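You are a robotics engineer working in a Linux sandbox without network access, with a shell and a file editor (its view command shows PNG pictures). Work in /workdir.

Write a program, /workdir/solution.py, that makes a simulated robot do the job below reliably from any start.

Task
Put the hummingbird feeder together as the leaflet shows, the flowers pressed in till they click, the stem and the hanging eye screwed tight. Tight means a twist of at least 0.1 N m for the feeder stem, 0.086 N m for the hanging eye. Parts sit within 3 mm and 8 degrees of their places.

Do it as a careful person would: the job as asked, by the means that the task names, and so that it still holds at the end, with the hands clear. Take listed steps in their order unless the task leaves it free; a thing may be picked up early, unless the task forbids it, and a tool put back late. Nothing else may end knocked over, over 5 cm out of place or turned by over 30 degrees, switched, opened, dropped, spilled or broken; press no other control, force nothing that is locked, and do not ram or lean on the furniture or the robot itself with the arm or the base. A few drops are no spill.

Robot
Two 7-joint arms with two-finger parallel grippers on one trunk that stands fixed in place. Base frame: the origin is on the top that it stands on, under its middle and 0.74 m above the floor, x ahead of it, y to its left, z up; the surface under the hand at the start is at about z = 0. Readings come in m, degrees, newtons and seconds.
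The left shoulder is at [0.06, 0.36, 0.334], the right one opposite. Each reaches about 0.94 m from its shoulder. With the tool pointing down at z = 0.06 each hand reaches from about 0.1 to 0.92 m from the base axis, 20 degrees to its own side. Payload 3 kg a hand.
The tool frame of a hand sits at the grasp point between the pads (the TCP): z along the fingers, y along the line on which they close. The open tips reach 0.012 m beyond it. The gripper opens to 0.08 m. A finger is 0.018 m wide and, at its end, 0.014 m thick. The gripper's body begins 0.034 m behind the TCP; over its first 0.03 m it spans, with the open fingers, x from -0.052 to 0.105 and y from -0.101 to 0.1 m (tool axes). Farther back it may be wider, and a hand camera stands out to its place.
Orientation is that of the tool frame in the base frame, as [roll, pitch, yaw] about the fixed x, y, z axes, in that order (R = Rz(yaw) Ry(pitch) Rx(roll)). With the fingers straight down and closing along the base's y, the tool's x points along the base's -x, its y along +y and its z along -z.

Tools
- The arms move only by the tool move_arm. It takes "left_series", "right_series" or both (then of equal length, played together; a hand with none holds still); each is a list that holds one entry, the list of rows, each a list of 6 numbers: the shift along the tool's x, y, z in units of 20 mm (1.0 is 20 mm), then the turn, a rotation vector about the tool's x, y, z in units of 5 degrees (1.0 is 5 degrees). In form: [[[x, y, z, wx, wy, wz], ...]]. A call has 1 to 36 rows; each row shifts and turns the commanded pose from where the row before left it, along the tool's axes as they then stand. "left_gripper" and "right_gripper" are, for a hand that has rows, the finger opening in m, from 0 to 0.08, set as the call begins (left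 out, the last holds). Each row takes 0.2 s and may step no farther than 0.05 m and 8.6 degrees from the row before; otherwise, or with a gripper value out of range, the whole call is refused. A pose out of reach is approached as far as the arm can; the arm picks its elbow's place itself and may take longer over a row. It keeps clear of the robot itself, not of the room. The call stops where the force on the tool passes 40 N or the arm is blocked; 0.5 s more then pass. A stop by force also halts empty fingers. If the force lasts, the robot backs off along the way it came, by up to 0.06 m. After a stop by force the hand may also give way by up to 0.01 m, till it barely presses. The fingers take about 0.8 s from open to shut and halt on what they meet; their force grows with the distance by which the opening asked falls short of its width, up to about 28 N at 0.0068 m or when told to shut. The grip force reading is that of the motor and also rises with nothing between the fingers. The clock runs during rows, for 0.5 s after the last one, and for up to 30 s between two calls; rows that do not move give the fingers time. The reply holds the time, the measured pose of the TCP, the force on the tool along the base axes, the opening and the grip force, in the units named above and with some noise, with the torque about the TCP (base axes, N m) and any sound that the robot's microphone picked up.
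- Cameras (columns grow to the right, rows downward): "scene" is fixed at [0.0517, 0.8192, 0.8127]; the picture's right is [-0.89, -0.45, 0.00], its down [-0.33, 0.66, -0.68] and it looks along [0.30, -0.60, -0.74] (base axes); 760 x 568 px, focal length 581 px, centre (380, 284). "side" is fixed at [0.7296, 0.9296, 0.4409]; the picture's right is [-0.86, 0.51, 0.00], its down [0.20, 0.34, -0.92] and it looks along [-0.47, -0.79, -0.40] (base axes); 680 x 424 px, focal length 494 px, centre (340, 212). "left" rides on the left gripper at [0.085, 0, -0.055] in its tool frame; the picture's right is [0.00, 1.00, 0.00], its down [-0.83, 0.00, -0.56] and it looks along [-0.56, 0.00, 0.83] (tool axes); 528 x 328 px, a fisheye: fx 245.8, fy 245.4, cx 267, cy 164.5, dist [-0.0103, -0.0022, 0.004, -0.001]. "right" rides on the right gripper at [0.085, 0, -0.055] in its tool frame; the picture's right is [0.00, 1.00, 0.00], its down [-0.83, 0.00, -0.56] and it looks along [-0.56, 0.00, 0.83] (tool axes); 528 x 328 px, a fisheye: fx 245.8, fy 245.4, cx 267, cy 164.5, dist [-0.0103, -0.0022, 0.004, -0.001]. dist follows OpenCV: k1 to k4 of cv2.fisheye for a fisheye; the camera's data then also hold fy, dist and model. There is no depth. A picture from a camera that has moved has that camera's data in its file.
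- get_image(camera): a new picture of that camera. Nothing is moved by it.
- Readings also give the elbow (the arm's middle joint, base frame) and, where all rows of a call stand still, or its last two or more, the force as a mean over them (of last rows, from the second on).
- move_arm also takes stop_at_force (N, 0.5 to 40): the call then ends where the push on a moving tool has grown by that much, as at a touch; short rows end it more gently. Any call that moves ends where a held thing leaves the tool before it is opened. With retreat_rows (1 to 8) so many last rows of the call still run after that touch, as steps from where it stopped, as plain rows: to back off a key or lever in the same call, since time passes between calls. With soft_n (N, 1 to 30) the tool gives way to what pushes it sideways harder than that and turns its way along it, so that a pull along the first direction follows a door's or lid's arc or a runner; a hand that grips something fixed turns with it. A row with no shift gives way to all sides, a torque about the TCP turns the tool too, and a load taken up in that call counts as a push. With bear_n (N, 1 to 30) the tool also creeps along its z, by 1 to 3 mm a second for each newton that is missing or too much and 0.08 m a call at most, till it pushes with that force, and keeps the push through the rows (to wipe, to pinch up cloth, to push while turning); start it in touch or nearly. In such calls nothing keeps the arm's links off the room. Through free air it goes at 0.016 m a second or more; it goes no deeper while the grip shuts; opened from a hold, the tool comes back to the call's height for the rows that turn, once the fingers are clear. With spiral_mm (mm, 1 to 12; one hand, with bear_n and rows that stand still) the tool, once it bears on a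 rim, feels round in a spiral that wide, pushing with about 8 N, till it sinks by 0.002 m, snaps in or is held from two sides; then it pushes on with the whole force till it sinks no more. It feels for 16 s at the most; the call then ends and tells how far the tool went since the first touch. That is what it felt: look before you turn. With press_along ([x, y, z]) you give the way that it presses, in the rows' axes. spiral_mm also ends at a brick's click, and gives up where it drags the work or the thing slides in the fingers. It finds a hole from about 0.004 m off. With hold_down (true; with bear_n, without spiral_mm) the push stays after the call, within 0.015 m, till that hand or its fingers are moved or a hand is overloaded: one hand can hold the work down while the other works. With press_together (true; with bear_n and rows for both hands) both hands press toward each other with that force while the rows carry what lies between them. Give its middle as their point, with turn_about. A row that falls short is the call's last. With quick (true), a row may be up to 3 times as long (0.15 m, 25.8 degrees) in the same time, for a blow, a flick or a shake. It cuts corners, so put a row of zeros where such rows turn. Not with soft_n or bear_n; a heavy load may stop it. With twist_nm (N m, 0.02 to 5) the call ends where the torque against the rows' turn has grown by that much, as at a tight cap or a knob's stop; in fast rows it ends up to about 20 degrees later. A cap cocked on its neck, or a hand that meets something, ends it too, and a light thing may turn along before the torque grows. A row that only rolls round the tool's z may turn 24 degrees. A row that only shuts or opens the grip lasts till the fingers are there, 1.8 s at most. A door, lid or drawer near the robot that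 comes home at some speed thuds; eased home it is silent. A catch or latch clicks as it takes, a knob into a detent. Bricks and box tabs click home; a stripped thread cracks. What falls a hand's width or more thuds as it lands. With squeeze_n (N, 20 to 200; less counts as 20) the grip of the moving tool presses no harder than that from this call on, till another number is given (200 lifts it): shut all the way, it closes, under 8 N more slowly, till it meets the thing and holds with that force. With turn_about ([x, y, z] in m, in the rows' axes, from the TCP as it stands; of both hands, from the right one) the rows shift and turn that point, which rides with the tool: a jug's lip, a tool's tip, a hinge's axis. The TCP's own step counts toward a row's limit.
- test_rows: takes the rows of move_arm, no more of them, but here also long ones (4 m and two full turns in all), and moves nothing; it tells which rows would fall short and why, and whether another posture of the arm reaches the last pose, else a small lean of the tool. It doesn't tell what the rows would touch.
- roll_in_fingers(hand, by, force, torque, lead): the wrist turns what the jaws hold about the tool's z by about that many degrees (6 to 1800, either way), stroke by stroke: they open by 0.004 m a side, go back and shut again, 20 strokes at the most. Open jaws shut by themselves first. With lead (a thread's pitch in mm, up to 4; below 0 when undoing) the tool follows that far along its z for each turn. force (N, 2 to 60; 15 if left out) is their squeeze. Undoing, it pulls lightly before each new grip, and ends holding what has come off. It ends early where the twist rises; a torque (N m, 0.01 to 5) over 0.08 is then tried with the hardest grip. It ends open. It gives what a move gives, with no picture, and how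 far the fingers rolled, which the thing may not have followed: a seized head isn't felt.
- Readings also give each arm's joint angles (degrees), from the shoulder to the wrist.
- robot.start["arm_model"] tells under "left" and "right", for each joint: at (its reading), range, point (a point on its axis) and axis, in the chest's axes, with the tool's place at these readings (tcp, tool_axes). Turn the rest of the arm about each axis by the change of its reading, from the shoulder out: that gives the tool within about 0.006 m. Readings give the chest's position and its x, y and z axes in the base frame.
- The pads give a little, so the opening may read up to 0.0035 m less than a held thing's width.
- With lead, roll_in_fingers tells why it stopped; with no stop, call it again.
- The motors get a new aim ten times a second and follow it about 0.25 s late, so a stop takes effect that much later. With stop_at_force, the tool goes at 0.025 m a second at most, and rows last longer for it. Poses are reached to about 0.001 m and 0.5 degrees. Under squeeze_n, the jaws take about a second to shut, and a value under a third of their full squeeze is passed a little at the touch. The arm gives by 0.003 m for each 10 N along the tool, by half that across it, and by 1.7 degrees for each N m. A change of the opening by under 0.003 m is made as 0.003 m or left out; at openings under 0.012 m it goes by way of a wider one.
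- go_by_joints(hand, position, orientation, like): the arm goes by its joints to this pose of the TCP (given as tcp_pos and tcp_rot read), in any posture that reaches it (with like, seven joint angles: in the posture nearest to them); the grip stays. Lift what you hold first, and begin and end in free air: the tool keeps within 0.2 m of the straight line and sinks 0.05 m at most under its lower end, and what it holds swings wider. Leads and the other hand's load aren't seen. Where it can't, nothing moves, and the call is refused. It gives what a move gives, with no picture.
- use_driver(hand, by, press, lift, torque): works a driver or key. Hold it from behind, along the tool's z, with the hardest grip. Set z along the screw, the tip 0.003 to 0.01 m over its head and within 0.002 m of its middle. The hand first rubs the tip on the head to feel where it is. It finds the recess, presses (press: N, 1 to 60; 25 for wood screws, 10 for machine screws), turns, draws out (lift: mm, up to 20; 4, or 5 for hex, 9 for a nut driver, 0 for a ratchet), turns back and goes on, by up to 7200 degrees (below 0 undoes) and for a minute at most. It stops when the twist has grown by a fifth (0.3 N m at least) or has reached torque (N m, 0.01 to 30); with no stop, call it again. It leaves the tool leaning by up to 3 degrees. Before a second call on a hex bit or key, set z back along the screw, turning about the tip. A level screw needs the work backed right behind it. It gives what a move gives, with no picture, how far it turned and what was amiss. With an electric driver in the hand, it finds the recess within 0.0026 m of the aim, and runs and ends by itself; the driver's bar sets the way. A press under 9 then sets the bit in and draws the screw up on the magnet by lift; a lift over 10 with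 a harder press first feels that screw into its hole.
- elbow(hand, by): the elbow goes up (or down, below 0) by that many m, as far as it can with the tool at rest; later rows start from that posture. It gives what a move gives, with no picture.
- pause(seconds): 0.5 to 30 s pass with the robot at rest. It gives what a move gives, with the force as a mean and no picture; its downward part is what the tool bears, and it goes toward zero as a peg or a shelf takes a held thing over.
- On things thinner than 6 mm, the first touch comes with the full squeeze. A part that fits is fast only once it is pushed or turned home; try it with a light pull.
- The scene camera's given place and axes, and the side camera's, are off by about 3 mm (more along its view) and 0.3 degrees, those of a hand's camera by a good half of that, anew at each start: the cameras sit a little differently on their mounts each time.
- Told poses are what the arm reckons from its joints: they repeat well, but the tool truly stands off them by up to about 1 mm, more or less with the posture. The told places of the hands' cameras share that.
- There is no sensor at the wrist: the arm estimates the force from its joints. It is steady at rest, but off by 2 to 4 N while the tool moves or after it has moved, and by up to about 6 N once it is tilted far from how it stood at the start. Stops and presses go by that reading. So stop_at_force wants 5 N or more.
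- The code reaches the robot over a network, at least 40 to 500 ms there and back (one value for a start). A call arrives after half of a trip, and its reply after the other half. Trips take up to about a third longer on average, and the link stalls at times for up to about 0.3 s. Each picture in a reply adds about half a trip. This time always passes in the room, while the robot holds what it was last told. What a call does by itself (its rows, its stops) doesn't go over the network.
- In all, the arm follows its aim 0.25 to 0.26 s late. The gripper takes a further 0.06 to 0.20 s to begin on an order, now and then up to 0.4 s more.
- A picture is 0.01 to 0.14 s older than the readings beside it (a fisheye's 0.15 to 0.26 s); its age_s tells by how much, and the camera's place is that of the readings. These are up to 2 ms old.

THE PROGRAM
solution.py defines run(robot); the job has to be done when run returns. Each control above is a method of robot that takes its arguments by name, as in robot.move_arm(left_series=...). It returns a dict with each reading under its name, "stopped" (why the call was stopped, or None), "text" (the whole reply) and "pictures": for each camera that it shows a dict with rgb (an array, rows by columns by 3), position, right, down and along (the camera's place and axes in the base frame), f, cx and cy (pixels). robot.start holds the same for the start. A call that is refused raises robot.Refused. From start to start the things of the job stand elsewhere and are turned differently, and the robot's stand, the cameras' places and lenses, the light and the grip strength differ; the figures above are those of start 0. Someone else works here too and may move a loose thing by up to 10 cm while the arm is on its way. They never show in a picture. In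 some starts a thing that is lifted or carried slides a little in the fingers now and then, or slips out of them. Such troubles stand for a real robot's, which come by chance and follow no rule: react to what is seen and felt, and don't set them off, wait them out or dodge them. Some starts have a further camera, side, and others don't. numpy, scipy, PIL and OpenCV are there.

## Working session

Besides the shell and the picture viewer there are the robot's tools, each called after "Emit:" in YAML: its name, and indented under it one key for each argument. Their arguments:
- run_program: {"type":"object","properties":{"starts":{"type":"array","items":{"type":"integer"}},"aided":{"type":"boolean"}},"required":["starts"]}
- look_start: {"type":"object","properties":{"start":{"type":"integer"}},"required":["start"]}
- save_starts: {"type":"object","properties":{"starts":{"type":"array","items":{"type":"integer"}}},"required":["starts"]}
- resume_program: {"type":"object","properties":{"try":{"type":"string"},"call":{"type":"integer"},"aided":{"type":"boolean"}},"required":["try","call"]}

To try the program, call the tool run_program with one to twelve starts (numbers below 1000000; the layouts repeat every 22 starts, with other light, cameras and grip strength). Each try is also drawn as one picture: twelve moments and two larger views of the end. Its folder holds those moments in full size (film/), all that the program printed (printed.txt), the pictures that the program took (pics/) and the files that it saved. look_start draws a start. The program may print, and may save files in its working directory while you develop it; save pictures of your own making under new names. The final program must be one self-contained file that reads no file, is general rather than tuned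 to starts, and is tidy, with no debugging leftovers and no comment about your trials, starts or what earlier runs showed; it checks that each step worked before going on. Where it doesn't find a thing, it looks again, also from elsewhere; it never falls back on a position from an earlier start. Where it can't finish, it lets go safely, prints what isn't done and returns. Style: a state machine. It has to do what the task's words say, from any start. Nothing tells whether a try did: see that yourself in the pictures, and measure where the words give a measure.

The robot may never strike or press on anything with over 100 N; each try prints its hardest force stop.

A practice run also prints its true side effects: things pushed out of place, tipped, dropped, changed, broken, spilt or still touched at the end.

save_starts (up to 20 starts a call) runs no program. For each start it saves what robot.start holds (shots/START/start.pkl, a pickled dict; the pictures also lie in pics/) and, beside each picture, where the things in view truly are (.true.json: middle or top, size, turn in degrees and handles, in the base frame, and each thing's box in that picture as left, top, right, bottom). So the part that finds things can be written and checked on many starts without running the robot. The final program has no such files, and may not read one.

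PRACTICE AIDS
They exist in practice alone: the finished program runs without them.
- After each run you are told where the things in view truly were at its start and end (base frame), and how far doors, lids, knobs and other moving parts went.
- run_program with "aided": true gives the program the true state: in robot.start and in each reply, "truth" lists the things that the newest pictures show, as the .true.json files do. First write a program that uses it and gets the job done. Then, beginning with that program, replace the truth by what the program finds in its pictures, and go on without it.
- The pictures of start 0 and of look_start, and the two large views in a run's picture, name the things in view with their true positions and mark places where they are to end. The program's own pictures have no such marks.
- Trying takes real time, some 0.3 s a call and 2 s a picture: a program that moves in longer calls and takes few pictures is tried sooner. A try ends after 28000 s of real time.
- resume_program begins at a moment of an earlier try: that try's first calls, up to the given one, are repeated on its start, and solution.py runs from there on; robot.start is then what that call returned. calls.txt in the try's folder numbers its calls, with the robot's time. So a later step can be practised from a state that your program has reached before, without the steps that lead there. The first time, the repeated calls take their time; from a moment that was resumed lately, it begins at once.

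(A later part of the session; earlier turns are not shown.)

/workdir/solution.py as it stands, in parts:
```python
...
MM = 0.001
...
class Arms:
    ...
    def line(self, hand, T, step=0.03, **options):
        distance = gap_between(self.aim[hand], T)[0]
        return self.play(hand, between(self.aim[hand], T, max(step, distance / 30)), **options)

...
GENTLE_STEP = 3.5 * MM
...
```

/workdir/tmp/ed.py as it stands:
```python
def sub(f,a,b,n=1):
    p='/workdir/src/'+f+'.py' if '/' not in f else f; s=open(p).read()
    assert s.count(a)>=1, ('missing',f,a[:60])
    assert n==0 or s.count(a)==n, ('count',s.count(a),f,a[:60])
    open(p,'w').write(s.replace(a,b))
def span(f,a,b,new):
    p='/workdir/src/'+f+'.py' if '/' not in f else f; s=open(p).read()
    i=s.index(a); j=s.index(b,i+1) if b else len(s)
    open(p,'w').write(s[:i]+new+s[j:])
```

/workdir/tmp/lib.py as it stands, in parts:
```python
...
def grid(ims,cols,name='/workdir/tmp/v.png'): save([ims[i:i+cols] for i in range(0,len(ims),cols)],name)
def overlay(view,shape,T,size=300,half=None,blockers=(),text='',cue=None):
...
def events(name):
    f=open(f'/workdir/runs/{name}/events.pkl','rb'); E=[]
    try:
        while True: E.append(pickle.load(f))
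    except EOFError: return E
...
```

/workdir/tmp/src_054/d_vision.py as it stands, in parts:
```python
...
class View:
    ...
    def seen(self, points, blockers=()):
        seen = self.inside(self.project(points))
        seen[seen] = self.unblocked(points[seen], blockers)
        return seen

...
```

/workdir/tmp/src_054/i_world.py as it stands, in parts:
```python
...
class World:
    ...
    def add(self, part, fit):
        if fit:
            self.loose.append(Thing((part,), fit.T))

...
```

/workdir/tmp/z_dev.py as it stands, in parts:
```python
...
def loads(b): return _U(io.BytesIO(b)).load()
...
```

```bash
cd /workdir; export OMP_NUM_THREADS=1 OPENBLAS_NUM_THREADS=1; d=runs/054_start497; awk -F'[][ ]' '$2>=520 && $2<=625' $d/log.txt | cut -c1-190 | grep -v "^$" | awk 'NR<=14 || /->/' | head -24; awk '$1>=536 && $1<=580' $d/moves.txt | grep move_arm | cut -c1-125 | head -24; python - <<'E'
exec(open('/workdir/tmp/lib.py').read())
E=[(k,b) for k,t,b in events('054_start497') if t=='fit' and 525<=k<=612]
ims=[];seen=set()
for k,b in E[::-1]:
    fits,views,bl=loads(b)
    if len(fits)==2 and k not in seen:
        seen.add(k)
        ims=[overlay(v,fits[0].shape,fits[0].T,260,half=30,blockers=list(bl),text='%d %.2f'%(k,fits[0].supports[i])) for i,v in enumerate(views)]+ims
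grid(ims[:10],5)
E
```

```text
[521 826s]   fit | FLOWER d[-0.08 -0.31 -0.07] r[-0.78  0.5   1.43] sup[0.59] n[69]
[521 826s]   fit | FLOWER d[-0.26 -0.21 -0.24] r[-1.06 -0.01  1.45] sup[0.6] n[70]
[521 826s] FETCH -> HAND_OVER right cpu 21
[526 842s]   fit | FLOWER d[0.2  0.44 0.95] r[ 0.3  -3.54 -1.1 ] sup[0.82 0.64] n[104  74]
[526 842s]   fit | FLOWER d[0.13 1.02 0.92] r[ 0.63 -1.85 -0.97] sup[0.83 0.64] n[108  75]
[530 846s]   fit | FLOWER d[-0.09  0.64  1.21] r[ 0.01 -4.37 -1.69] sup[0.8  0.68] n[90 76]
[530 846s]   fit | FLOWER d[-0.06  0.87  0.22] r[-0.16 -0.84 -0.69] sup[0.81 0.71] n[92 80]
[538 855s]   fit | FLOWER d[ 0.25  0.12 -0.52] r[-0.22  1.07  0.91] sup[0.83 0.77] n[ 50 127]
[538 855s]   fit | FLOWER d[ 0.42  0.4  -0.58] r[-0.58  1.15  1.  ] sup[0.83 0.75] n[ 50 123]
[538 855s] HAND_OVER -> ALIGN  cpu 6
[546 870s]   fit | FLOWER d[ 0.2   0.29 -0.17] r[0.41 0.33 3.04] sup[0.66 0.7 ] n[40 67]
[546 870s]   fit | FLOWER d[0.07 0.96 0.36] r[4.78 0.78 1.66] sup[0.68 0.6 ] n[48 57]
[546 870s]   fit | FLOWER d[ 0.33 -0.11 -0.65] r[0.81 0.38 3.97] sup[0.61 0.69] n[37 69] | COVER d[-0.02  0.45 -0.42] r[0.11 0.   0.26] sup[0.74 0.78] n[122 152]
[550 873s]   fit | FLOWER d[-0.    0.87  0.27] r[-0.01  0.04  0.68] sup[0.75 0.26] n[46 21]
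[551 877s] ALIGN -> INSERT  cpu 3
[619 960s] INSERT -> RELEASE  cpu 4
[622 964s] RELEASE -> CHECK  cpu 0
[625 965s] CHECK -> CHOOSE  cpu 0
[625 965s] CHOOSE -> REVIEW  cpu 0
543 move_arm left {} [226.8 104.  108.8] F [-1.4  0.2  0.2] M [-0.18 -0.17  0.11] gap 12.8 42.0  
547 move_arm left {} [225.9 105.8  77. ] F [ 0.2 -1.7  3.8] M [0.02 0.12 0.04] gap 12.8 42.4  
551 move_arm left {} [226.1 102.8  69.9] F [-1.4 -0.8 -1.1] M [-0.05 -0.08  0.15] gap 12.8 42.1  
552 move_arm left {'stop_at_force': 10} [226.2 102.8  66.2] F [-0.1 -0.7  3.5] M [-0.01  0.03  0.03] gap 12.8 42.0 stopped in
553 move_arm left {} [226.2 102.9  66.1] F [-2.7  0.8 20.1] M [-0.09  0.29  0.04] gap 12.8 42.0  
554 move_arm left {} [226.9 104.   66. ] F [0.5 1.7 1.4] M [-0.11  0.05  0.15] gap 12.8 41.9  
555 move_arm left {} [227.2 104.8  69.6] F [0.2 0.3 0.5] M [-0.15  0.05  0.2 ] gap 12.8 42.2  
556 move_arm left {'stop_at_force': 10} [227.3 105.1  65.9] F [0.  0.6 0.5] M [-0.01  0.11  0.12] gap 12.8 41.6 stopped in ro
557 move_arm left {} [227.3 105.2  65.8] F [-3.2  1.3 17. ] M [-0.05  0.2   0.06] gap 12.8 42.1  
558 move_arm left {} [227.3 105.2  65.8] F [-1.6  1.2  6. ] M [-0.06  0.14  0.07] gap 12.8 42.0  
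559 move_arm left {} [226.7 101.7  69.5] F [ 0.   0.3 -0.8] M [-0.01  0.09  0.07] gap 12.8 42.4  
560 move_arm left {'stop_at_force': 10} [226.7 101.8  65.8] F [ 0.8 -0.8  0.4] M [0.1  0.08 0.24] gap 12.8 42.3 stopped in ro
561 move_arm left {} [226.7 101.9  65.7] F [-1.9 -0.4 19. ] M [0.2  0.21 0.3 ] gap 12.8 41.8  
562 move_arm left {} [226.6 101.9  65.7] F [ 1.7 -1.1  1.9] M [0.15 0.1  0.31] gap 12.8 42.0  
563 move_arm left {} [225.4 104.   70.2] F [-0.3 -1.2  1. ] M [ 0.11 -0.07  0.04] gap 12.8 41.9  
564 move_arm left {'stop_at_force': 10} [225.2 104.   65.7] F [0.3 0.  0.1] M [-0.13 -0.06 -0.03] gap 12.8 42.0 stopped in ro
565 move_arm left {} [225.3 104.1  65.5] F [-4.9  0.4 18.9] M [-0.08 -0.02  0.03] gap 12.8 41.9  
566 move_arm left {} [225.3 104.1  65.6] F [-1.3 -0.3  1.5] M [-0.07 -0.16  0.05] gap 12.8 42.1  
567 move_arm left {} [227.9 104.   69.6] F [-0.9 -1.3  0. ] M [-0.03  0.08  0.02] gap 12.8 41.9  
568 move_arm left {'stop_at_force': 10} [227.5 103.8  65.3] F [-1.2  0.1  0.3] M [-0.14 -0.06  0.07] gap 12.8 42.0 stopped in
569 move_arm left {} [227.6 103.9  65.2] F [-4.9  1.3 17.5] M [-0.18 -0.01  0.06] gap 12.8 42.2  
570 move_arm left {} [227.6 103.9  65.3] F [-1.2  0.   0.2] M [-0.13 -0.06  0.09] gap 12.8 42.1  
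571 move_arm left {} [225.9 103.   69.5] F [ 1.3 -0.7  0. ] M [-0.07  0.13  0.06] gap 12.8 41.3  
572 move_arm left {'stop_at_force': 10} [225.4 102.6  65.3] F [-1.1 -1.1  2. ] M [ 0.13 -0.03  0.06] gap 12.8 42.4 stopped in
```

View /workdir/tmp/v.png

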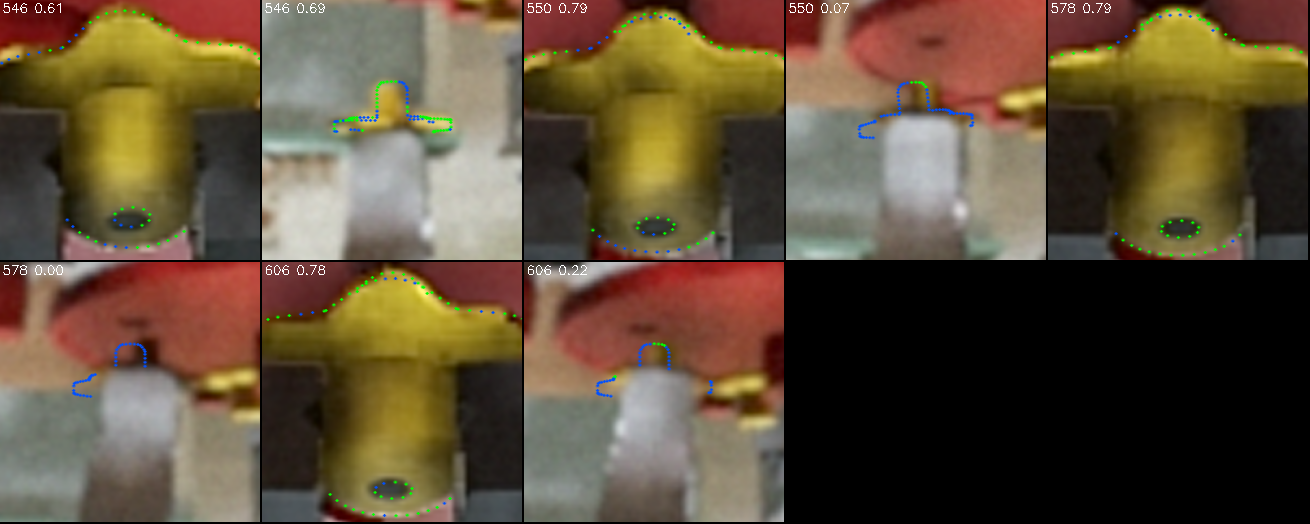

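```bash
cd /workdir && grep -n "def insert" -A75 src/p_job.py && grep -n "GENTLE_STEP" src/*.py
```

```text
460:    def insert(self):
461-        """Lowers the part into its place. If it meets the rim, it feels for the hole round it,
462-        farthest along the pads, where the part may have slid. A thread is tried in any case."""
463-        arms, step, hand = self.arms, self.step, self.hand
464-        arms.clicks, clear = 0, step.depth + 3 * MM
465-        offsets = apply(turn(2, heading(arms.aim[hand][:, 1]) - 90), ROUND_HOLE + ROUND_HOLE[:1])
466-        for number, offset in enumerate(offsets):
467-            if number:
468-                clear = max(clear, self.height() + 3 * MM)
469-                arms.play(hand, [moved(arms.aim[hand], UP * 3 * MM),
470-                                 moved(self.seat_pose(clear), offset)])
471-                if number % 6 == 0:
472-                    self.measure()
473-                    arms.line(hand, moved(self.seat_pose(clear), offset))
474-            bottom = moved(self.seat_pose(self.seating.slide or -4 * MM), offset)
475-            arms.line(hand, bottom, GENTLE_STEP, stop_at_force=10)
476-            self.rig.check_hold(hand)
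477-            entered = self.press_home() if step.part is FLOWERS else self.height() < step.entered
478-            if entered or (step.thread and number == len(ROUND_HOLE)):
479-                self.load.T = moved(self.load.T, -offset @ arms.aim[hand][:3, :3])
480-                return State.START_THREAD if step.thread else State.RELEASE
481-        raise Setback(f"the {step.part.name} does not go into its place")
482-
483-    def press_home(self):
484-        """Presses the flower down till it clicks; tells whether it did. Once its peg is in the
485-        port, it is pressed harder and harder, and taken anew in case it is wedged."""
486-        arms, hand = self.arms, self.hand
487-        for number, push in enumerate(FLOWER_PUSHES):
488-            if arms.clicks or (number and self.height() > self.step.entered):
489-                break
490-            if number > 1:
491-                arms.press(hand, 0)
492-                arms.grip(hand, self.load.width + 4 * MM)
493-                arms.shut(hand)
494-            arms.press(hand, push)
495-        arms.press(hand, 0)
496-        if arms.clicks:
497-            self.world.clicked_ports.append(self.seating.place)
498-        return arms.clicks > 0
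499-
500-    def stroke(self, axis, degrees, push, **options):
501-        """Turns the part in the fingers clockwise; the push keeps the feeder from turning along.
502-        Tells by how many degrees the hand went."""
503-        arms, hand = self.arms, self.hand
504-        arms.line(hand, moved(arms.aim[hand], -UP * push))
505-        turned = arms.wind(hand, axis, degrees, PITCH, **options)
506-        arms.relax(hand)
507-        return turned
508-
509-    def start_thread(self):
510-        """Gives the part its first stroke. If the thread has caught, the feeder comes along when
511-        the part is pulled up a little."""
512-        arms, world, step, hand = self.arms, self.world, self.step, self.hand
513-        turned = self.stroke((arms.aim[hand] @ self.load.T)[:3, 3], arms.wrist_room(hand, 1),
514-                             FIRM_PUSH)
515-        low, base = arms.aim[hand], world.base(step)
516-        arms.line(hand, moved(low, UP * PULL))
517-        views, blockers = self.both_views(), [b for b in world.known() if b[0] is not step.base]
518-        fit = max((refine([Fit(step.base, moved(base, UP * z), (1.5, 1.5, 3, 1, 1, 2))], views,
519-                          blockers, slack=1.5) for z in (0, PULL)), key=Fit.merit)
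520-        if fit.supports.max() > 0.4 and fit.T[2, 3] - base[2, 3] < 0.35 * PULL:
521-            raise Setback(f"the thread of the {step.part.name} has not caught")
522-        arms.line(hand, low)
523-        self.load.thing.fast, self.load.thing.to_turn = False, step.thread.degrees + 30 - turned
524-        return State.RELEASE
525-
526-    def release(self):
527-        """Lets go and draws the hand back."""
528-        load = self.load
529-        self.thing, load.thing.T = load.thing, self.seat_pose(0) @ load.T
530-        self.rig.load[self.hand] = None
531-        (self.world.loose if self.thing.fast else self.world.seated).append(self.thing)
532-        self.let_go(self.seating.opening)
533-        self.seating = None
534-        return State.CHECK if self.thing.fast else State.SCREW
535-
src/p_job.py:26:GENTLE_STEP = 3.5 * MM
src/p_job.py:475:            arms.line(hand, bottom, GENTLE_STEP, stop_at_force=10)
```

```bash
cd /workdir; wc -l src/*.py; cat tmp/build.sh
```

```text
   130 src/a_head.py
   105 src/b_kin.py
   221 src/c_shapes.py
   269 src/d_vision.py
   166 src/e_room.py
   185 src/f_plan.py
   155 src/g_parts.py
   314 src/h_find.py
   302 src/i_world.py
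   109 src/k_arms.py
   148 src/m_rig.py
   418 src/n_choose.py
   709 src/p_job.py
  3231 total
#!/bin/bash
# usage: build.sh [extra files] -> solution.py ; SNAP="try call" embeds the state saved at that call
cd /workdir; cat src/[a-y]_*.py "$@" > solution.py
if [ -n "$SNAP" ]; then python - $SNAP >> solution.py <<'PY'
import sys,pickle,zlib,base64
f=open(f'/workdir/runs/{sys.argv[1]}/events.pkl','rb'); got=None
try:
    while True:
        n,tag,b=pickle.load(f)
        if n==int(sys.argv[2]) and tag.startswith('state') and (len(sys.argv)<4 or sys.argv[3] in tag) and got is None: got=(tag,b)
except EOFError: pass
print('SNAP =',(int(sys.argv[2]),base64.b64encode(zlib.compress(got[1])).decode())); print(got[0],file=sys.stderr)
PY
fi
python -m py_compile solution.py && wc -l solution.py
```

```bash
cd /workdir && cat src/k_arms.py && sed -n 1,60p src/p_job.py
```

```text
# --------------------------------------------------------------------------------------------
# The robot's controls, in poses
# --------------------------------------------------------------------------------------------

class Arms:
    """Sends moves and keeps the newest readings."""

    def __init__(self, robot):
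        self.robot, self.reply = robot, robot.start
        self.readings = dict(robot.start)
        self.aim = {hand: self.tool(hand) for hand in HANDS}
        self.resting, self.clicks = True, 0
        self.mount = {hand: calibrate_camera(robot.start["pictures"][hand], self.opening(hand))
                      for hand in HANDS}

    def call(self, control, **arguments):
        try:
            self.reply = getattr(self.robot, control)(**arguments)
        except self.robot.Refused as refusal:
            raise Setback(f"{control} was refused: {refusal}") from None
        self.readings.update(self.reply)
        self.resting = control in ("pause", "get_image")
        self.clicks += any(sound in self.reply.get("heard", "") for sound in ("snap", "click"))
        return self.reply

    def tool(self, hand):
        R = Rotation.from_euler("xyz", self.readings[hand + "_tcp_rot"], degrees=True).as_matrix()
        return pose(self.readings[hand + "_tcp_pos"], R)

    def joints(self, hand):
        return np.array(self.readings[hand + "_joint angles"], float)

    def opening(self, hand):
        return float(np.clip(self.readings[hand + "_finger_gap"], 0, WIDE_OPEN))

    def series(self, hand, poses):
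        rows = []
        for A, B in zip([self.aim[hand]] + poses, poses):
            D = inv(A) @ B
            rows.append([*(D[:3, 3] / 0.02), *(np.degrees(rotvec(D[:3, :3])) / 5)])
        return {hand + "_series": [np.round(rows, 5).tolist()]}

    def play(self, hand, poses, opening=None, **options):
        """Takes the tool through these poses; tells whether the move ran to its end."""
        if opening is not None:
            options[hand + "_gripper"] = float(np.clip(opening, 0, WIDE_OPEN))
        reply = self.call("move_arm", **self.series(hand, poses), **options)
        short = reply["stopped"] or "out of reach" in reply["text"]
        self.aim[hand] = self.tool(hand) if short else poses[-1]
        return not short

    def line(self, hand, T, step=0.03, **options):
        distance = gap_between(self.aim[hand], T)[0]
        return self.play(hand, between(self.aim[hand], T, max(step, distance / 30)), **options)

    def grip(self, hand, opening):
        self.play(hand, [self.aim[hand]], opening)

    def shut(self, hand, squeeze=FULL_SQUEEZE):
        self.play(hand, [self.aim[hand]], 0.0, squeeze_n=squeeze)

    def relax(self, hand):
        """Takes back whatever the tool presses with."""
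        self.line(hand, self.tool(hand))

    def press(self, hand, depth):
        """Aims straight down, that far below where the tool stands."""
        aim = self.aim[hand]
        self.line(hand, moved(aim, UP * (self.tool(hand)[2, 3] - depth - aim[2, 3])), step=1.5 * MM)

    def wrist_room(self, hand, way):
        """By how many degrees the tool can still roll about its z, forward (1) or back (-1)."""
        low, high = JOINT_RANGE[6] + (14, -14)
        now = self.joints(hand)[6]
        return max(high - now if (way > 0) == (hand == "right") else now - low, 1.0)

    def wind(self, hand, axis, degrees, pitch=0.0, step=15):
        """Turns the tool clockwise about the vertical through this point, sinking with the pitch,
        and keeps off where the arm would fall short; tells by how many degrees it got."""
        start = self.aim[hand]
        angles = np.linspace(0, degrees, int(abs(degrees) / step) + 2)[1:]
        poses = [moved(wound(start, axis, a), -UP * pitch * a / 360) for a in angles]
        verdict = self.call("test_rows", **self.series(hand, poses))["text"]
        short = re.search(r"fall short: row (\d+)", verdict)
        self.play(hand, poses[:max(int(short[1]) - 2, 0)] or [start] if short else poses)
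        got = heading(start[:, 1]) - heading(self.aim[hand][:, 1])
        return degrees / 2 + wrap(got - degrees / 2)

    def swing(self, hand, joints):
        """Goes to this posture by the joints; tells whether the robot agreed to."""
        T = tool_pose(hand, joints)
        try:
            reply = self.call("go_by_joints", hand=hand, position=T[:3, 3].tolist(),
                              orientation=np.array(roll_pitch_yaw(T)).tolist(),
                              like=np.asarray(joints).tolist())
        except Setback:
            return False
        self.aim[hand] = self.tool(hand) if reply["stopped"] else T
        return True

    def pause(self, seconds=0.5):
        self.call("pause", seconds=seconds)

    def picture(self, hand):
        if not self.resting:
            self.pause()
        return self.call("get_image", camera=hand)["pictures"][hand]


# --------------------------------------------------------------------------------------------
# The job
# --------------------------------------------------------------------------------------------

OVERLOOKS = {"left": [(0.3, 0.58, 0), (0.42, 0.36, 0), (0.42, 0.0, 0), (0.28, 0.12, 0)],
             "right": [(0.3, -0.58, 0), (0.42, -0.36, 0), (0.28, -0.12, 0)]}
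BESIDE_ROBOT = {"left": [(0.04, 0.74, 90), (0.17, 0.7, 60), (0.28, 0.14, -50)],
                "right": [(0.04, -0.74, -90), (0.17, -0.7, -60), (0.28, -0.14, 50)]}
ROUND_FEEDER = np.array([(0.1, -0.1, 0), (0.1, 0.1, 0), (0.0, 0.0, 0)])
OTHER_PLACES = [(0, 0, 0), (0.06, 0.05, 0), (-0.02, -0.05, 0), (0.12, -0.03, 0)]
FAR_VIEWS = [(0.22, 50, 1.5), (0.28, 45, 2.0), (0.26, 60, 2.2), (0.36, 42, 3.0)]
TOP_VIEWS = [(0.2, 5, 0), (0.24, 5, 0.3), (0.22, 20, 0.4), (0.22, 35, 0.8), (0.3, 25, 1.4),
             *FAR_VIEWS]
SIDE_VIEWS = [(0.15, 34, 0), (0.17, 20, 0.3), (0.17, 50, 0.3), (0.22, 34, 0.6), (0.26, 20, 1.0),
              *FAR_VIEWS]
LOW_VIEWS = [(0.19, 68, 0), (0.22, 68, 0.2), (0.26, 70, 0.5), (0.22, 55, 0.6), (0.26, 55, 0.9),
             (0.31, 65, 1.2), (0.3, 76, 1.4), (0.36, 72, 1.8), (0.43, 74, 2.6)]
SLIDES = [(0, 8, 0), (0, -4, 0), *product((-3, 0, 3), (0, 3), (-12, 0, 12))]
ON_TABLE = (3, 3, 1, 0.2, 0.2, 2)
ROUND_HOLE = sorted((np.array([i + j % 2 / 2, 0.87 * j, 0]) * 1.3 * MM
                     for i, j in product(range(-4, 5), range(-2, 3))),
                    key=lambda offset: np.hypot(offset[0], 1.8 * offset[1]))[:31]
FIRM_PUSH, LIGHT_PUSH, PULL = 4.5 * MM, 0.8 * MM, 8 * MM
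GENTLE_STEP = 3.5 * MM
FLOWER_PUSHES = np.array([4, 9, 11, 14, 17]) * MM
PATIENCE = 120


class State(Enum):
    SURVEY = auto()
    CHOOSE = auto()
    SLIDE_FEEDER = auto()
    INSPECT = auto()
    FETCH = auto()
    MAKE_ROOM = auto()
    RAKE = auto()
    PUT_DOWN = auto()
    HAND_OVER = auto()
    ALIGN = auto()
    INSERT = auto()
    START_THREAD = auto()
    RELEASE = auto()
    CHECK = auto()
    SCREW = auto()
    TIGHTEN = auto()
    CHECK_SCREW = auto()
    REVIEW = auto()
    RECOVER = auto()
    FINISH = auto()
    DONE = auto()


class Job:
    """The state machine. Each state is a method that returns the next state."""

    def __init__(self, robot):
        self.rig = Rig(robot)
        self.arms, self.world = self.rig.arms, self.rig.world
```

```bash
cd /workdir && ls runs | tail -15; ls runs/054_start497; sed -n 525,620p runs/054_start497/calls.txt | cut -c1-220
```

```text
053_start486
053_start487
053_start488
054_start484
054_start489
054_start490
054_start491
054_start492
054_start493
054_start494
054_start495
054_start496
054_start497
054_start498
054_start506
calls.txt
events.pkl
film
film.png
log.txt
moves.txt
pics
printed.txt
solution.py
texts.txt
525 842.5 s get_image
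526 842.8 s get_image
527 845.2 s move_arm
528 846.4 s pause
529 846.6 s get_image
530 846.8 s get_image
531 848.9 s move_arm
532 850.0 s move_arm
533 851.2 s move_arm
534 852.4 s move_arm
535 853.9 s move_arm
536 855.0 s pause
537 855.2 s get_image
538 855.4 s get_image
539 859.0 s go_by_joints
540 862.5 s go_by_joints
541 865.4 s go_by_joints
542 868.2 s go_by_joints
543 869.0 s move_arm
544 870.2 s pause
545 870.4 s get_image
546 870.6 s get_image
547 872.1 s move_arm
548 873.3 s pause
549 873.6 s get_image
550 873.8 s get_image
551 876.7 s move_arm
552 878.0 s move_arm
553 879.3 s move_arm
554 880.5 s move_arm
555 881.6 s move_arm
556 882.9 s move_arm
557 884.1 s move_arm
558 885.4 s move_arm
559 886.5 s move_arm
560 887.8 s move_arm
561 889.0 s move_arm
562 890.3 s move_arm
563 891.4 s move_arm
564 892.7 s move_arm
565 893.9 s move_arm
566 895.2 s move_arm
567 896.2 s move_arm
568 897.5 s move_arm
569 898.8 s move_arm
570 900.1 s move_arm
571 901.1 s move_arm
572 902.4 s move_arm
573 903.7 s move_arm
574 905.1 s move_arm
575 906.1 s move_arm
576 907.3 s pause
577 907.5 s get_image
578 907.7 s get_image
579 910.5 s move_arm
580 911.8 s move_arm
581 913.0 s move_arm
582 914.3 s move_arm
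583 915.4 s move_arm
584 916.8 s move_arm
585 918.1 s move_arm
586 919.4 s move_arm
587 920.5 s move_arm
588 921.7 s move_arm
589 923.0 s move_arm
590 924.3 s move_arm
591 925.3 s move_arm
592 926.7 s move_arm
593 927.9 s move_arm
594 929.2 s move_arm
595 930.3 s move_arm
596 931.5 s move_arm
597 932.8 s move_arm
598 934.1 s move_arm
599 935.2 s move_arm
600 936.3 s move_arm
601 937.6 s move_arm
602 938.9 s move_arm
603 939.9 s move_arm
604 941.1 s pause
605 941.2 s get_image
606 941.5 s get_image
607 944.2 s move_arm
608 945.4 s move_arm
609 946.5 s move_arm
610 947.4 s move_arm
611 948.5 s move_arm
612 949.6 s move_arm
613 950.9 s move_arm
614 952.2 s move_arm
615 953.3 s move_arm
616 955.1 s move_arm
617 956.4 s move_arm
618 957.9 s move_arm
619 959.7 s move_arm
620 961.0 s move_arm
```

```bash
cd /workdir && grep -nE "^(55[0-9]|56[0-9]|57[0-9]|58[0-9]|59[0-9]|60[0-9]|61[0-9]) " runs/054_start497/moves.txt | cut -c1-230 | head -70
```

```text
579:551 move_arm left {} [226.1 102.8  69.9] F [-1.4 -0.8 -1.1] M [-0.05 -0.08  0.15] gap 12.8 42.1  
581:552 move_arm left {'stop_at_force': 10} [226.2 102.8  66.2] F [-0.1 -0.7  3.5] M [-0.01  0.03  0.03] gap 12.8 42.0 stopped in row 3 (left hand): the force on the tool changed by as much {'stopped in row 3 (left hand)': "the fo
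582:553 move_arm left {} [226.2 102.9  66.1] F [-2.7  0.8 20.1] M [-0.09  0.29  0.04] gap 12.8 42.0  
584:554 move_arm left {} [226.9 104.   66. ] F [0.5 1.7 1.4] M [-0.11  0.05  0.15] gap 12.8 41.9  
586:555 move_arm left {} [227.2 104.8  69.6] F [0.2 0.3 0.5] M [-0.15  0.05  0.2 ] gap 12.8 42.2  
588:556 move_arm left {'stop_at_force': 10} [227.3 105.1  65.9] F [0.  0.6 0.5] M [-0.01  0.11  0.12] gap 12.8 41.6 stopped in row 3 (left hand): the force on the tool changed by as much {'stopped in row 3 (left hand)': "the force
589:557 move_arm left {} [227.3 105.2  65.8] F [-3.2  1.3 17. ] M [-0.05  0.2   0.06] gap 12.8 42.1  
591:558 move_arm left {} [227.3 105.2  65.8] F [-1.6  1.2  6. ] M [-0.06  0.14  0.07] gap 12.8 42.0  
593:559 move_arm left {} [226.7 101.7  69.5] F [ 0.   0.3 -0.8] M [-0.01  0.09  0.07] gap 12.8 42.4  
595:560 move_arm left {'stop_at_force': 10} [226.7 101.8  65.8] F [ 0.8 -0.8  0.4] M [0.1  0.08 0.24] gap 12.8 42.3 stopped in row 3 (left hand): the force on the tool changed by as much {'stopped in row 3 (left hand)': "the force
596:561 move_arm left {} [226.7 101.9  65.7] F [-1.9 -0.4 19. ] M [0.2  0.21 0.3 ] gap 12.8 41.8  
598:562 move_arm left {} [226.6 101.9  65.7] F [ 1.7 -1.1  1.9] M [0.15 0.1  0.31] gap 12.8 42.0  
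600:563 move_arm left {} [225.4 104.   70.2] F [-0.3 -1.2  1. ] M [ 0.11 -0.07  0.04] gap 12.8 41.9  
602:564 move_arm left {'stop_at_force': 10} [225.2 104.   65.7] F [0.3 0.  0.1] M [-0.13 -0.06 -0.03] gap 12.8 42.0 stopped in row 3 (left hand): the force on the tool changed by as much {'stopped in row 3 (left hand)': "the force
603:565 move_arm left {} [225.3 104.1  65.5] F [-4.9  0.4 18.9] M [-0.08 -0.02  0.03] gap 12.8 41.9  
605:566 move_arm left {} [225.3 104.1  65.6] F [-1.3 -0.3  1.5] M [-0.07 -0.16  0.05] gap 12.8 42.1  
607:567 move_arm left {} [227.9 104.   69.6] F [-0.9 -1.3  0. ] M [-0.03  0.08  0.02] gap 12.8 41.9  
609:568 move_arm left {'stop_at_force': 10} [227.5 103.8  65.3] F [-1.2  0.1  0.3] M [-0.14 -0.06  0.07] gap 12.8 42.0 stopped in row 3 (left hand): the force on the tool changed by as much {'stopped in row 3 (left hand)': "the fo
610:569 move_arm left {} [227.6 103.9  65.2] F [-4.9  1.3 17.5] M [-0.18 -0.01  0.06] gap 12.8 42.2  
612:570 move_arm left {} [227.6 103.9  65.3] F [-1.2  0.   0.2] M [-0.13 -0.06  0.09] gap 12.8 42.1  
614:571 move_arm left {} [225.9 103.   69.5] F [ 1.3 -0.7  0. ] M [-0.07  0.13  0.06] gap 12.8 41.3  
616:572 move_arm left {'stop_at_force': 10} [225.4 102.6  65.3] F [-1.1 -1.1  2. ] M [ 0.13 -0.03  0.06] gap 12.8 42.4 stopped in row 3 (left hand): the force on the tool changed by as much {'stopped in row 3 (left hand)': "the fo
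617:573 move_arm left {} [225.5 102.6  65.3] F [-3.5 -0.1 18.2] M [ 0.1   0.15 -0.02] gap 12.8 41.9  
619:574 move_arm left {} [225.4 102.7  65.5] F [-0.3 -0.5  0.2] M [-0.09 -0.05  0.04] gap 12.8 41.6  
621:575 move_arm left {} [227.9 102.3  70. ] F [-1.7  0.2  1. ] M [-0.11 -0.27  0.15] gap 12.8 41.8  
623:576 pause  {'seconds': 0.5}  
624:579 move_arm left {} [228.3 100.1  68.2] F [ 1.2 -0.6  1.6] M [-0.04  0.27  0.17] gap 12.8 41.9  
626:580 move_arm left {'stop_at_force': 10} [228.   99.9  65.3] F [-2.9  3.3  6.4] M [-0.22 -0.03  0.15] gap 12.8 42.1 stopped in row 3 (left hand): the force on the tool changed by as much {'stopped in row 3 (left hand)': "the fo
627:581 move_arm left {} [228.1 100.   65.3] F [-5.3  0.9 17.6] M [-0.26  0.04  0.16] gap 12.8 42.0  
629:582 move_arm left {} [228.  100.   65.3] F [0.8 2.8 0.2] M [-0.34  0.1   0.14] gap 12.8 42.0  
631:583 move_arm left {} [227.1 104.2  67.9] F [ 0.6 -0.5  0.6] M [-0.02  0.04 -0.02] gap 12.8 42.2  
633:584 move_arm left {'stop_at_force': 10} [227.2 104.1  64.8] F [-2.8  1.2 10.3] M [-0.06  0.11 -0.01] gap 12.8 41.6 stopped in row 3 (left hand): the force on the tool changed by as much {'stopped in row 3 (left hand)': "the fo
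634:585 move_arm left {} [227.3 104.3  64.7] F [-3.1  0.4 17. ] M [-0.06  0.11 -0.07] gap 12.8 42.1  
636:586 move_arm left {} [227.3 104.3  64.8] F [ 0.2 -0.5  0.1] M [-0.02  0.02 -0.03] gap 12.8 41.9  
638:587 move_arm left {} [227.5  98.2  68.3] F [ 0.4  1.8 -0.4] M [-0.21  0.11 -0.07] gap 12.8 41.8  
640:588 move_arm left {'stop_at_force': 10} [227.3  98.   65.2] F [ 0.3 -1.7  2.7] M [0.12 0.11 0.04] gap 12.8 41.5 stopped in row 3 (left hand): the force on the tool changed by as much {'stopped in row 3 (left hand)': "the force
641:589 move_arm left {} [227.3  98.1  65.1] F [-4.7 -0.2 16.9] M [ 0.04  0.07 -0.1 ] gap 12.8 42.5  
643:590 move_arm left {} [227.3  98.1  65.2] F [-1.2 -1.   0.1] M [-0.02 -0.02 -0.1 ] gap 12.8 41.9  
645:591 move_arm left {} [226.  103.5  68. ] F [-0.8 -1.7 -0.1] M [ 0.12 -0.13  0.15] gap 12.8 41.8  
647:592 move_arm left {'stop_at_force': 10} [226.2 103.5  65. ] F [ 0.5 -0.4  0.9] M [0.14 0.01 0.1 ] gap 12.8 41.9 stopped in row 3 (left hand): the force on the tool changed by as much {'stopped in row 3 (left hand)': "the force
648:593 move_arm left {} [226.  103.9  64.6] F [-4.2  0.3 18.5] M [0.07 0.06 0.12] gap 12.8 41.5  
650:594 move_arm left {} [226.  104.   64.7] F [-0.8 -0.5  0.7] M [ 0.08 -0.06  0.11] gap 12.8 42.5  
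652:595 move_arm left {} [227.7 103.   68. ] F [-1.9 -1.1 -0.2] M [-0.06 -0.17  0.04] gap 12.8 41.9  
654:596 move_arm left {'stop_at_force': 10} [227.6 102.8  64.7] F [ 0.3 -0.3  1. ] M [0.04 0.02 0.15] gap 12.8 41.8 stopped in row 3 (left hand): the force on the tool passed its limit a {'stops so far': '1, the hardest at 40 N', 
655:597 move_arm left {} [227.5 103.   64.5] F [-4.  2. 17.] M [-0.13  0.    0.09] gap 12.8 42.3  {'stops so far': '1, the hardest at 40 N'}
657:598 move_arm left {} [227.5 103.   64.5] F [-3.8  3.5 10.2] M [-0.13 -0.03  0.09] gap 12.8 42.4  {'stops so far': '1, the hardest at 40 N'}
659:599 move_arm left {} [226.3  99.3  68.1] F [ 0.5 -1.  -0.6] M [-0.1   0.25  0.02] gap 12.8 41.8  {'stops so far': '1, the hardest at 40 N'}
661:600 move_arm left {'stop_at_force': 10} [226.1  99.4  64.7] F [-0.4 -0.2  1.2] M [-0.12 -0.1   0.19] gap 12.8 41.9 stopped in row 3 (left hand): the force on the tool passed its limit a {'stops so far': '2, the hardest at 50 N
662:601 move_arm left {} [226.1  99.6  64.6] F [-3.4  0.8 18.3] M [-0.18  0.12  0.1 ] gap 12.8 42.2  {'stops so far': '2, the hardest at 50 N'}
664:602 move_arm left {} [226.1  99.7  64.8] F [ 0.8 -0.9  2.4] M [-0.08  0.15  0.12] gap 12.8 42.5  {'stops so far': '2, the hardest at 50 N'}
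666:603 move_arm left {} [228.2  99.3  68.5] F [-0.2 -1.7  1.6] M [ 0.04 -0.03  0.01] gap 12.8 42.1  {'stops so far': '2, the hardest at 50 N'}
668:604 pause  {'seconds': 0.5}  {'stops so far': '2, the hardest at 50 N'}
669:607 move_arm left {} [228.9 100.5  68.3] F [-1.9 -1.8  0.8] M [ 0.02 -0.22  0.02] gap 12.8 42.0  {'stops so far': '2, the hardest at 50 N'}
671:608 move_arm left {'stop_at_force': 10} [229.2 100.7  65. ] F [0.8 0.2 2.4] M [-0.14  0.11  0.01] gap 12.8 41.8 stopped in row 3 (left hand): the force on the tool passed its limit a {'stops so far': '3, the hardest at 59 N', 
672:609 move_arm left {} [228.9 101.1  64.7] F [ 0.6 -1.3  0.4] M [-0.01  0.09  0.11] gap 12.8 41.7 stopped in row 2 (left hand): the force on the tool passed its limit a {'stops so far': '4, the hardest at 59 N', 'stopped in row 
673:610 move_arm left {} [228.9 101.   64.6] F [ 0.3 -0.7  0.8] M [-0.1   0.1   0.11] gap 12.8 42.0  {'stops so far': '4, the hardest at 59 N'}
675:611 move_arm left {} [225.3 105.1  67.8] F [ 1.8 -1.9  0.1] M [0.14 0.32 0.1 ] gap 12.8 42.1  {'stops so far': '4, the hardest at 59 N'}
677:612 move_arm left {'stop_at_force': 10} [225.3 105.   64.7] F [-1.2 -1.1  1.2] M [0.12 0.03 0.13] gap 12.8 42.0 stopped in row 3 (left hand): the force on the tool passed its limit a {'stops so far': '5, the hardest at 59 N', 
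678:613 move_arm left {} [225.3 105.   64.7] F [-4.4 -0.3 18.8] M [0.16 0.12 0.12] gap 12.8 41.8  {'stops so far': '5, the hardest at 59 N'}
680:614 move_arm left {} [225.3 105.1  64.7] F [-1.7 -1.2  3.5] M [0.16 0.1  0.13] gap 12.8 41.7  {'stops so far': '5, the hardest at 59 N'}
682:615 move_arm left {} [228.  106.   68.2] F [ 0.2 -1.9  2. ] M [0.1  0.   0.09] gap 12.8 42.5  {'stops so far': '5, the hardest at 59 N'}
684:616 move_arm left {'stop_at_force': 10} [228.2 105.4  58.1] F [-2.4 -0.8  2.5] M [ 0.04 -0.16 -0.01] gap 12.8 42.0 stopped in row 5 (left hand): the force on the tool changed by as much {'stops so far': '5, the hardest at 59 N
685:617 move_arm left {} [228.3 105.2  57.7] F [-5.1  0.8 17.9] M [ 0.26 -0.02  0.02] gap 12.8 41.9  {'stops so far': '5, the hardest at 59 N'}
687:618 move_arm left {} [228.4 104.8  56.7] F [-7.7 -0.6 38.3] M [0.51 0.16 0.08] gap 12.8 42.0  {'heard': 'snap', 'stops so far': '5, the hardest at 59 N'}
689:619 move_arm left {} [228.5 105.   57.1] F [-1.3  0.2  7.4] M [0.13 0.07 0.1 ] gap 12.8 41.8  {'stops so far': '5, the hardest at 59 N'}
```

```bash
cd /workdir && python - <<'E'
exec(open('tmp/ed.py').read())
sub('p_job', "arms.line(hand, bottom, GENTLE_STEP, stop_at_force=10)", "arms.line(hand, bottom, PROBING_STEP if number else GENTLE_STEP, stop_at_force=10)")
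sub('p_job', "GENTLE_STEP = 3.5 * MM\n", "GENTLE_STEP, PROBING_STEP = 3.5 * MM, 2 * MM\n")
E
tmp/build.sh && awk 'length>102' solution.py | wc -l && ls tmp | grep -i -E "tidy|unused|lint" ; python - <<'E'
import ast,re,collections
src=open('/workdir/solution.py').read()
tree=ast.parse(src)
names=set()
for n in ast.walk(tree):
    if isinstance(n,(ast.FunctionDef,ast.ClassDef)): names.add(n.name)
    if isinstance(n,ast.Name) and isinstance(n.ctx,ast.Store): names.add(n.id)
    if isinstance(n,ast.Attribute) and isinstance(n.ctx,ast.Store): names.add(n.attr)
    if isinstance(n,ast.alias): names.add((n.asname or n.name).split('.')[0])
c=collections.Counter(re.findall(r'[A-Za-z_][A-Za-z_0-9]*',src))
print([n for n in sorted(names) if c[n]<2])
print(re.findall(r'.*(?:truth|open\(|pickle|debug|start \d|trial).*',src))
E
```

```text
3231 solution.py
0
['align', 'check', 'check_screw', 'choose', 'fetch', 'finish', 'hand_over', 'inspect', 'make_room', 'recover', 'review', 'screw', 'slide_feeder', 'start_thread']
[]
```

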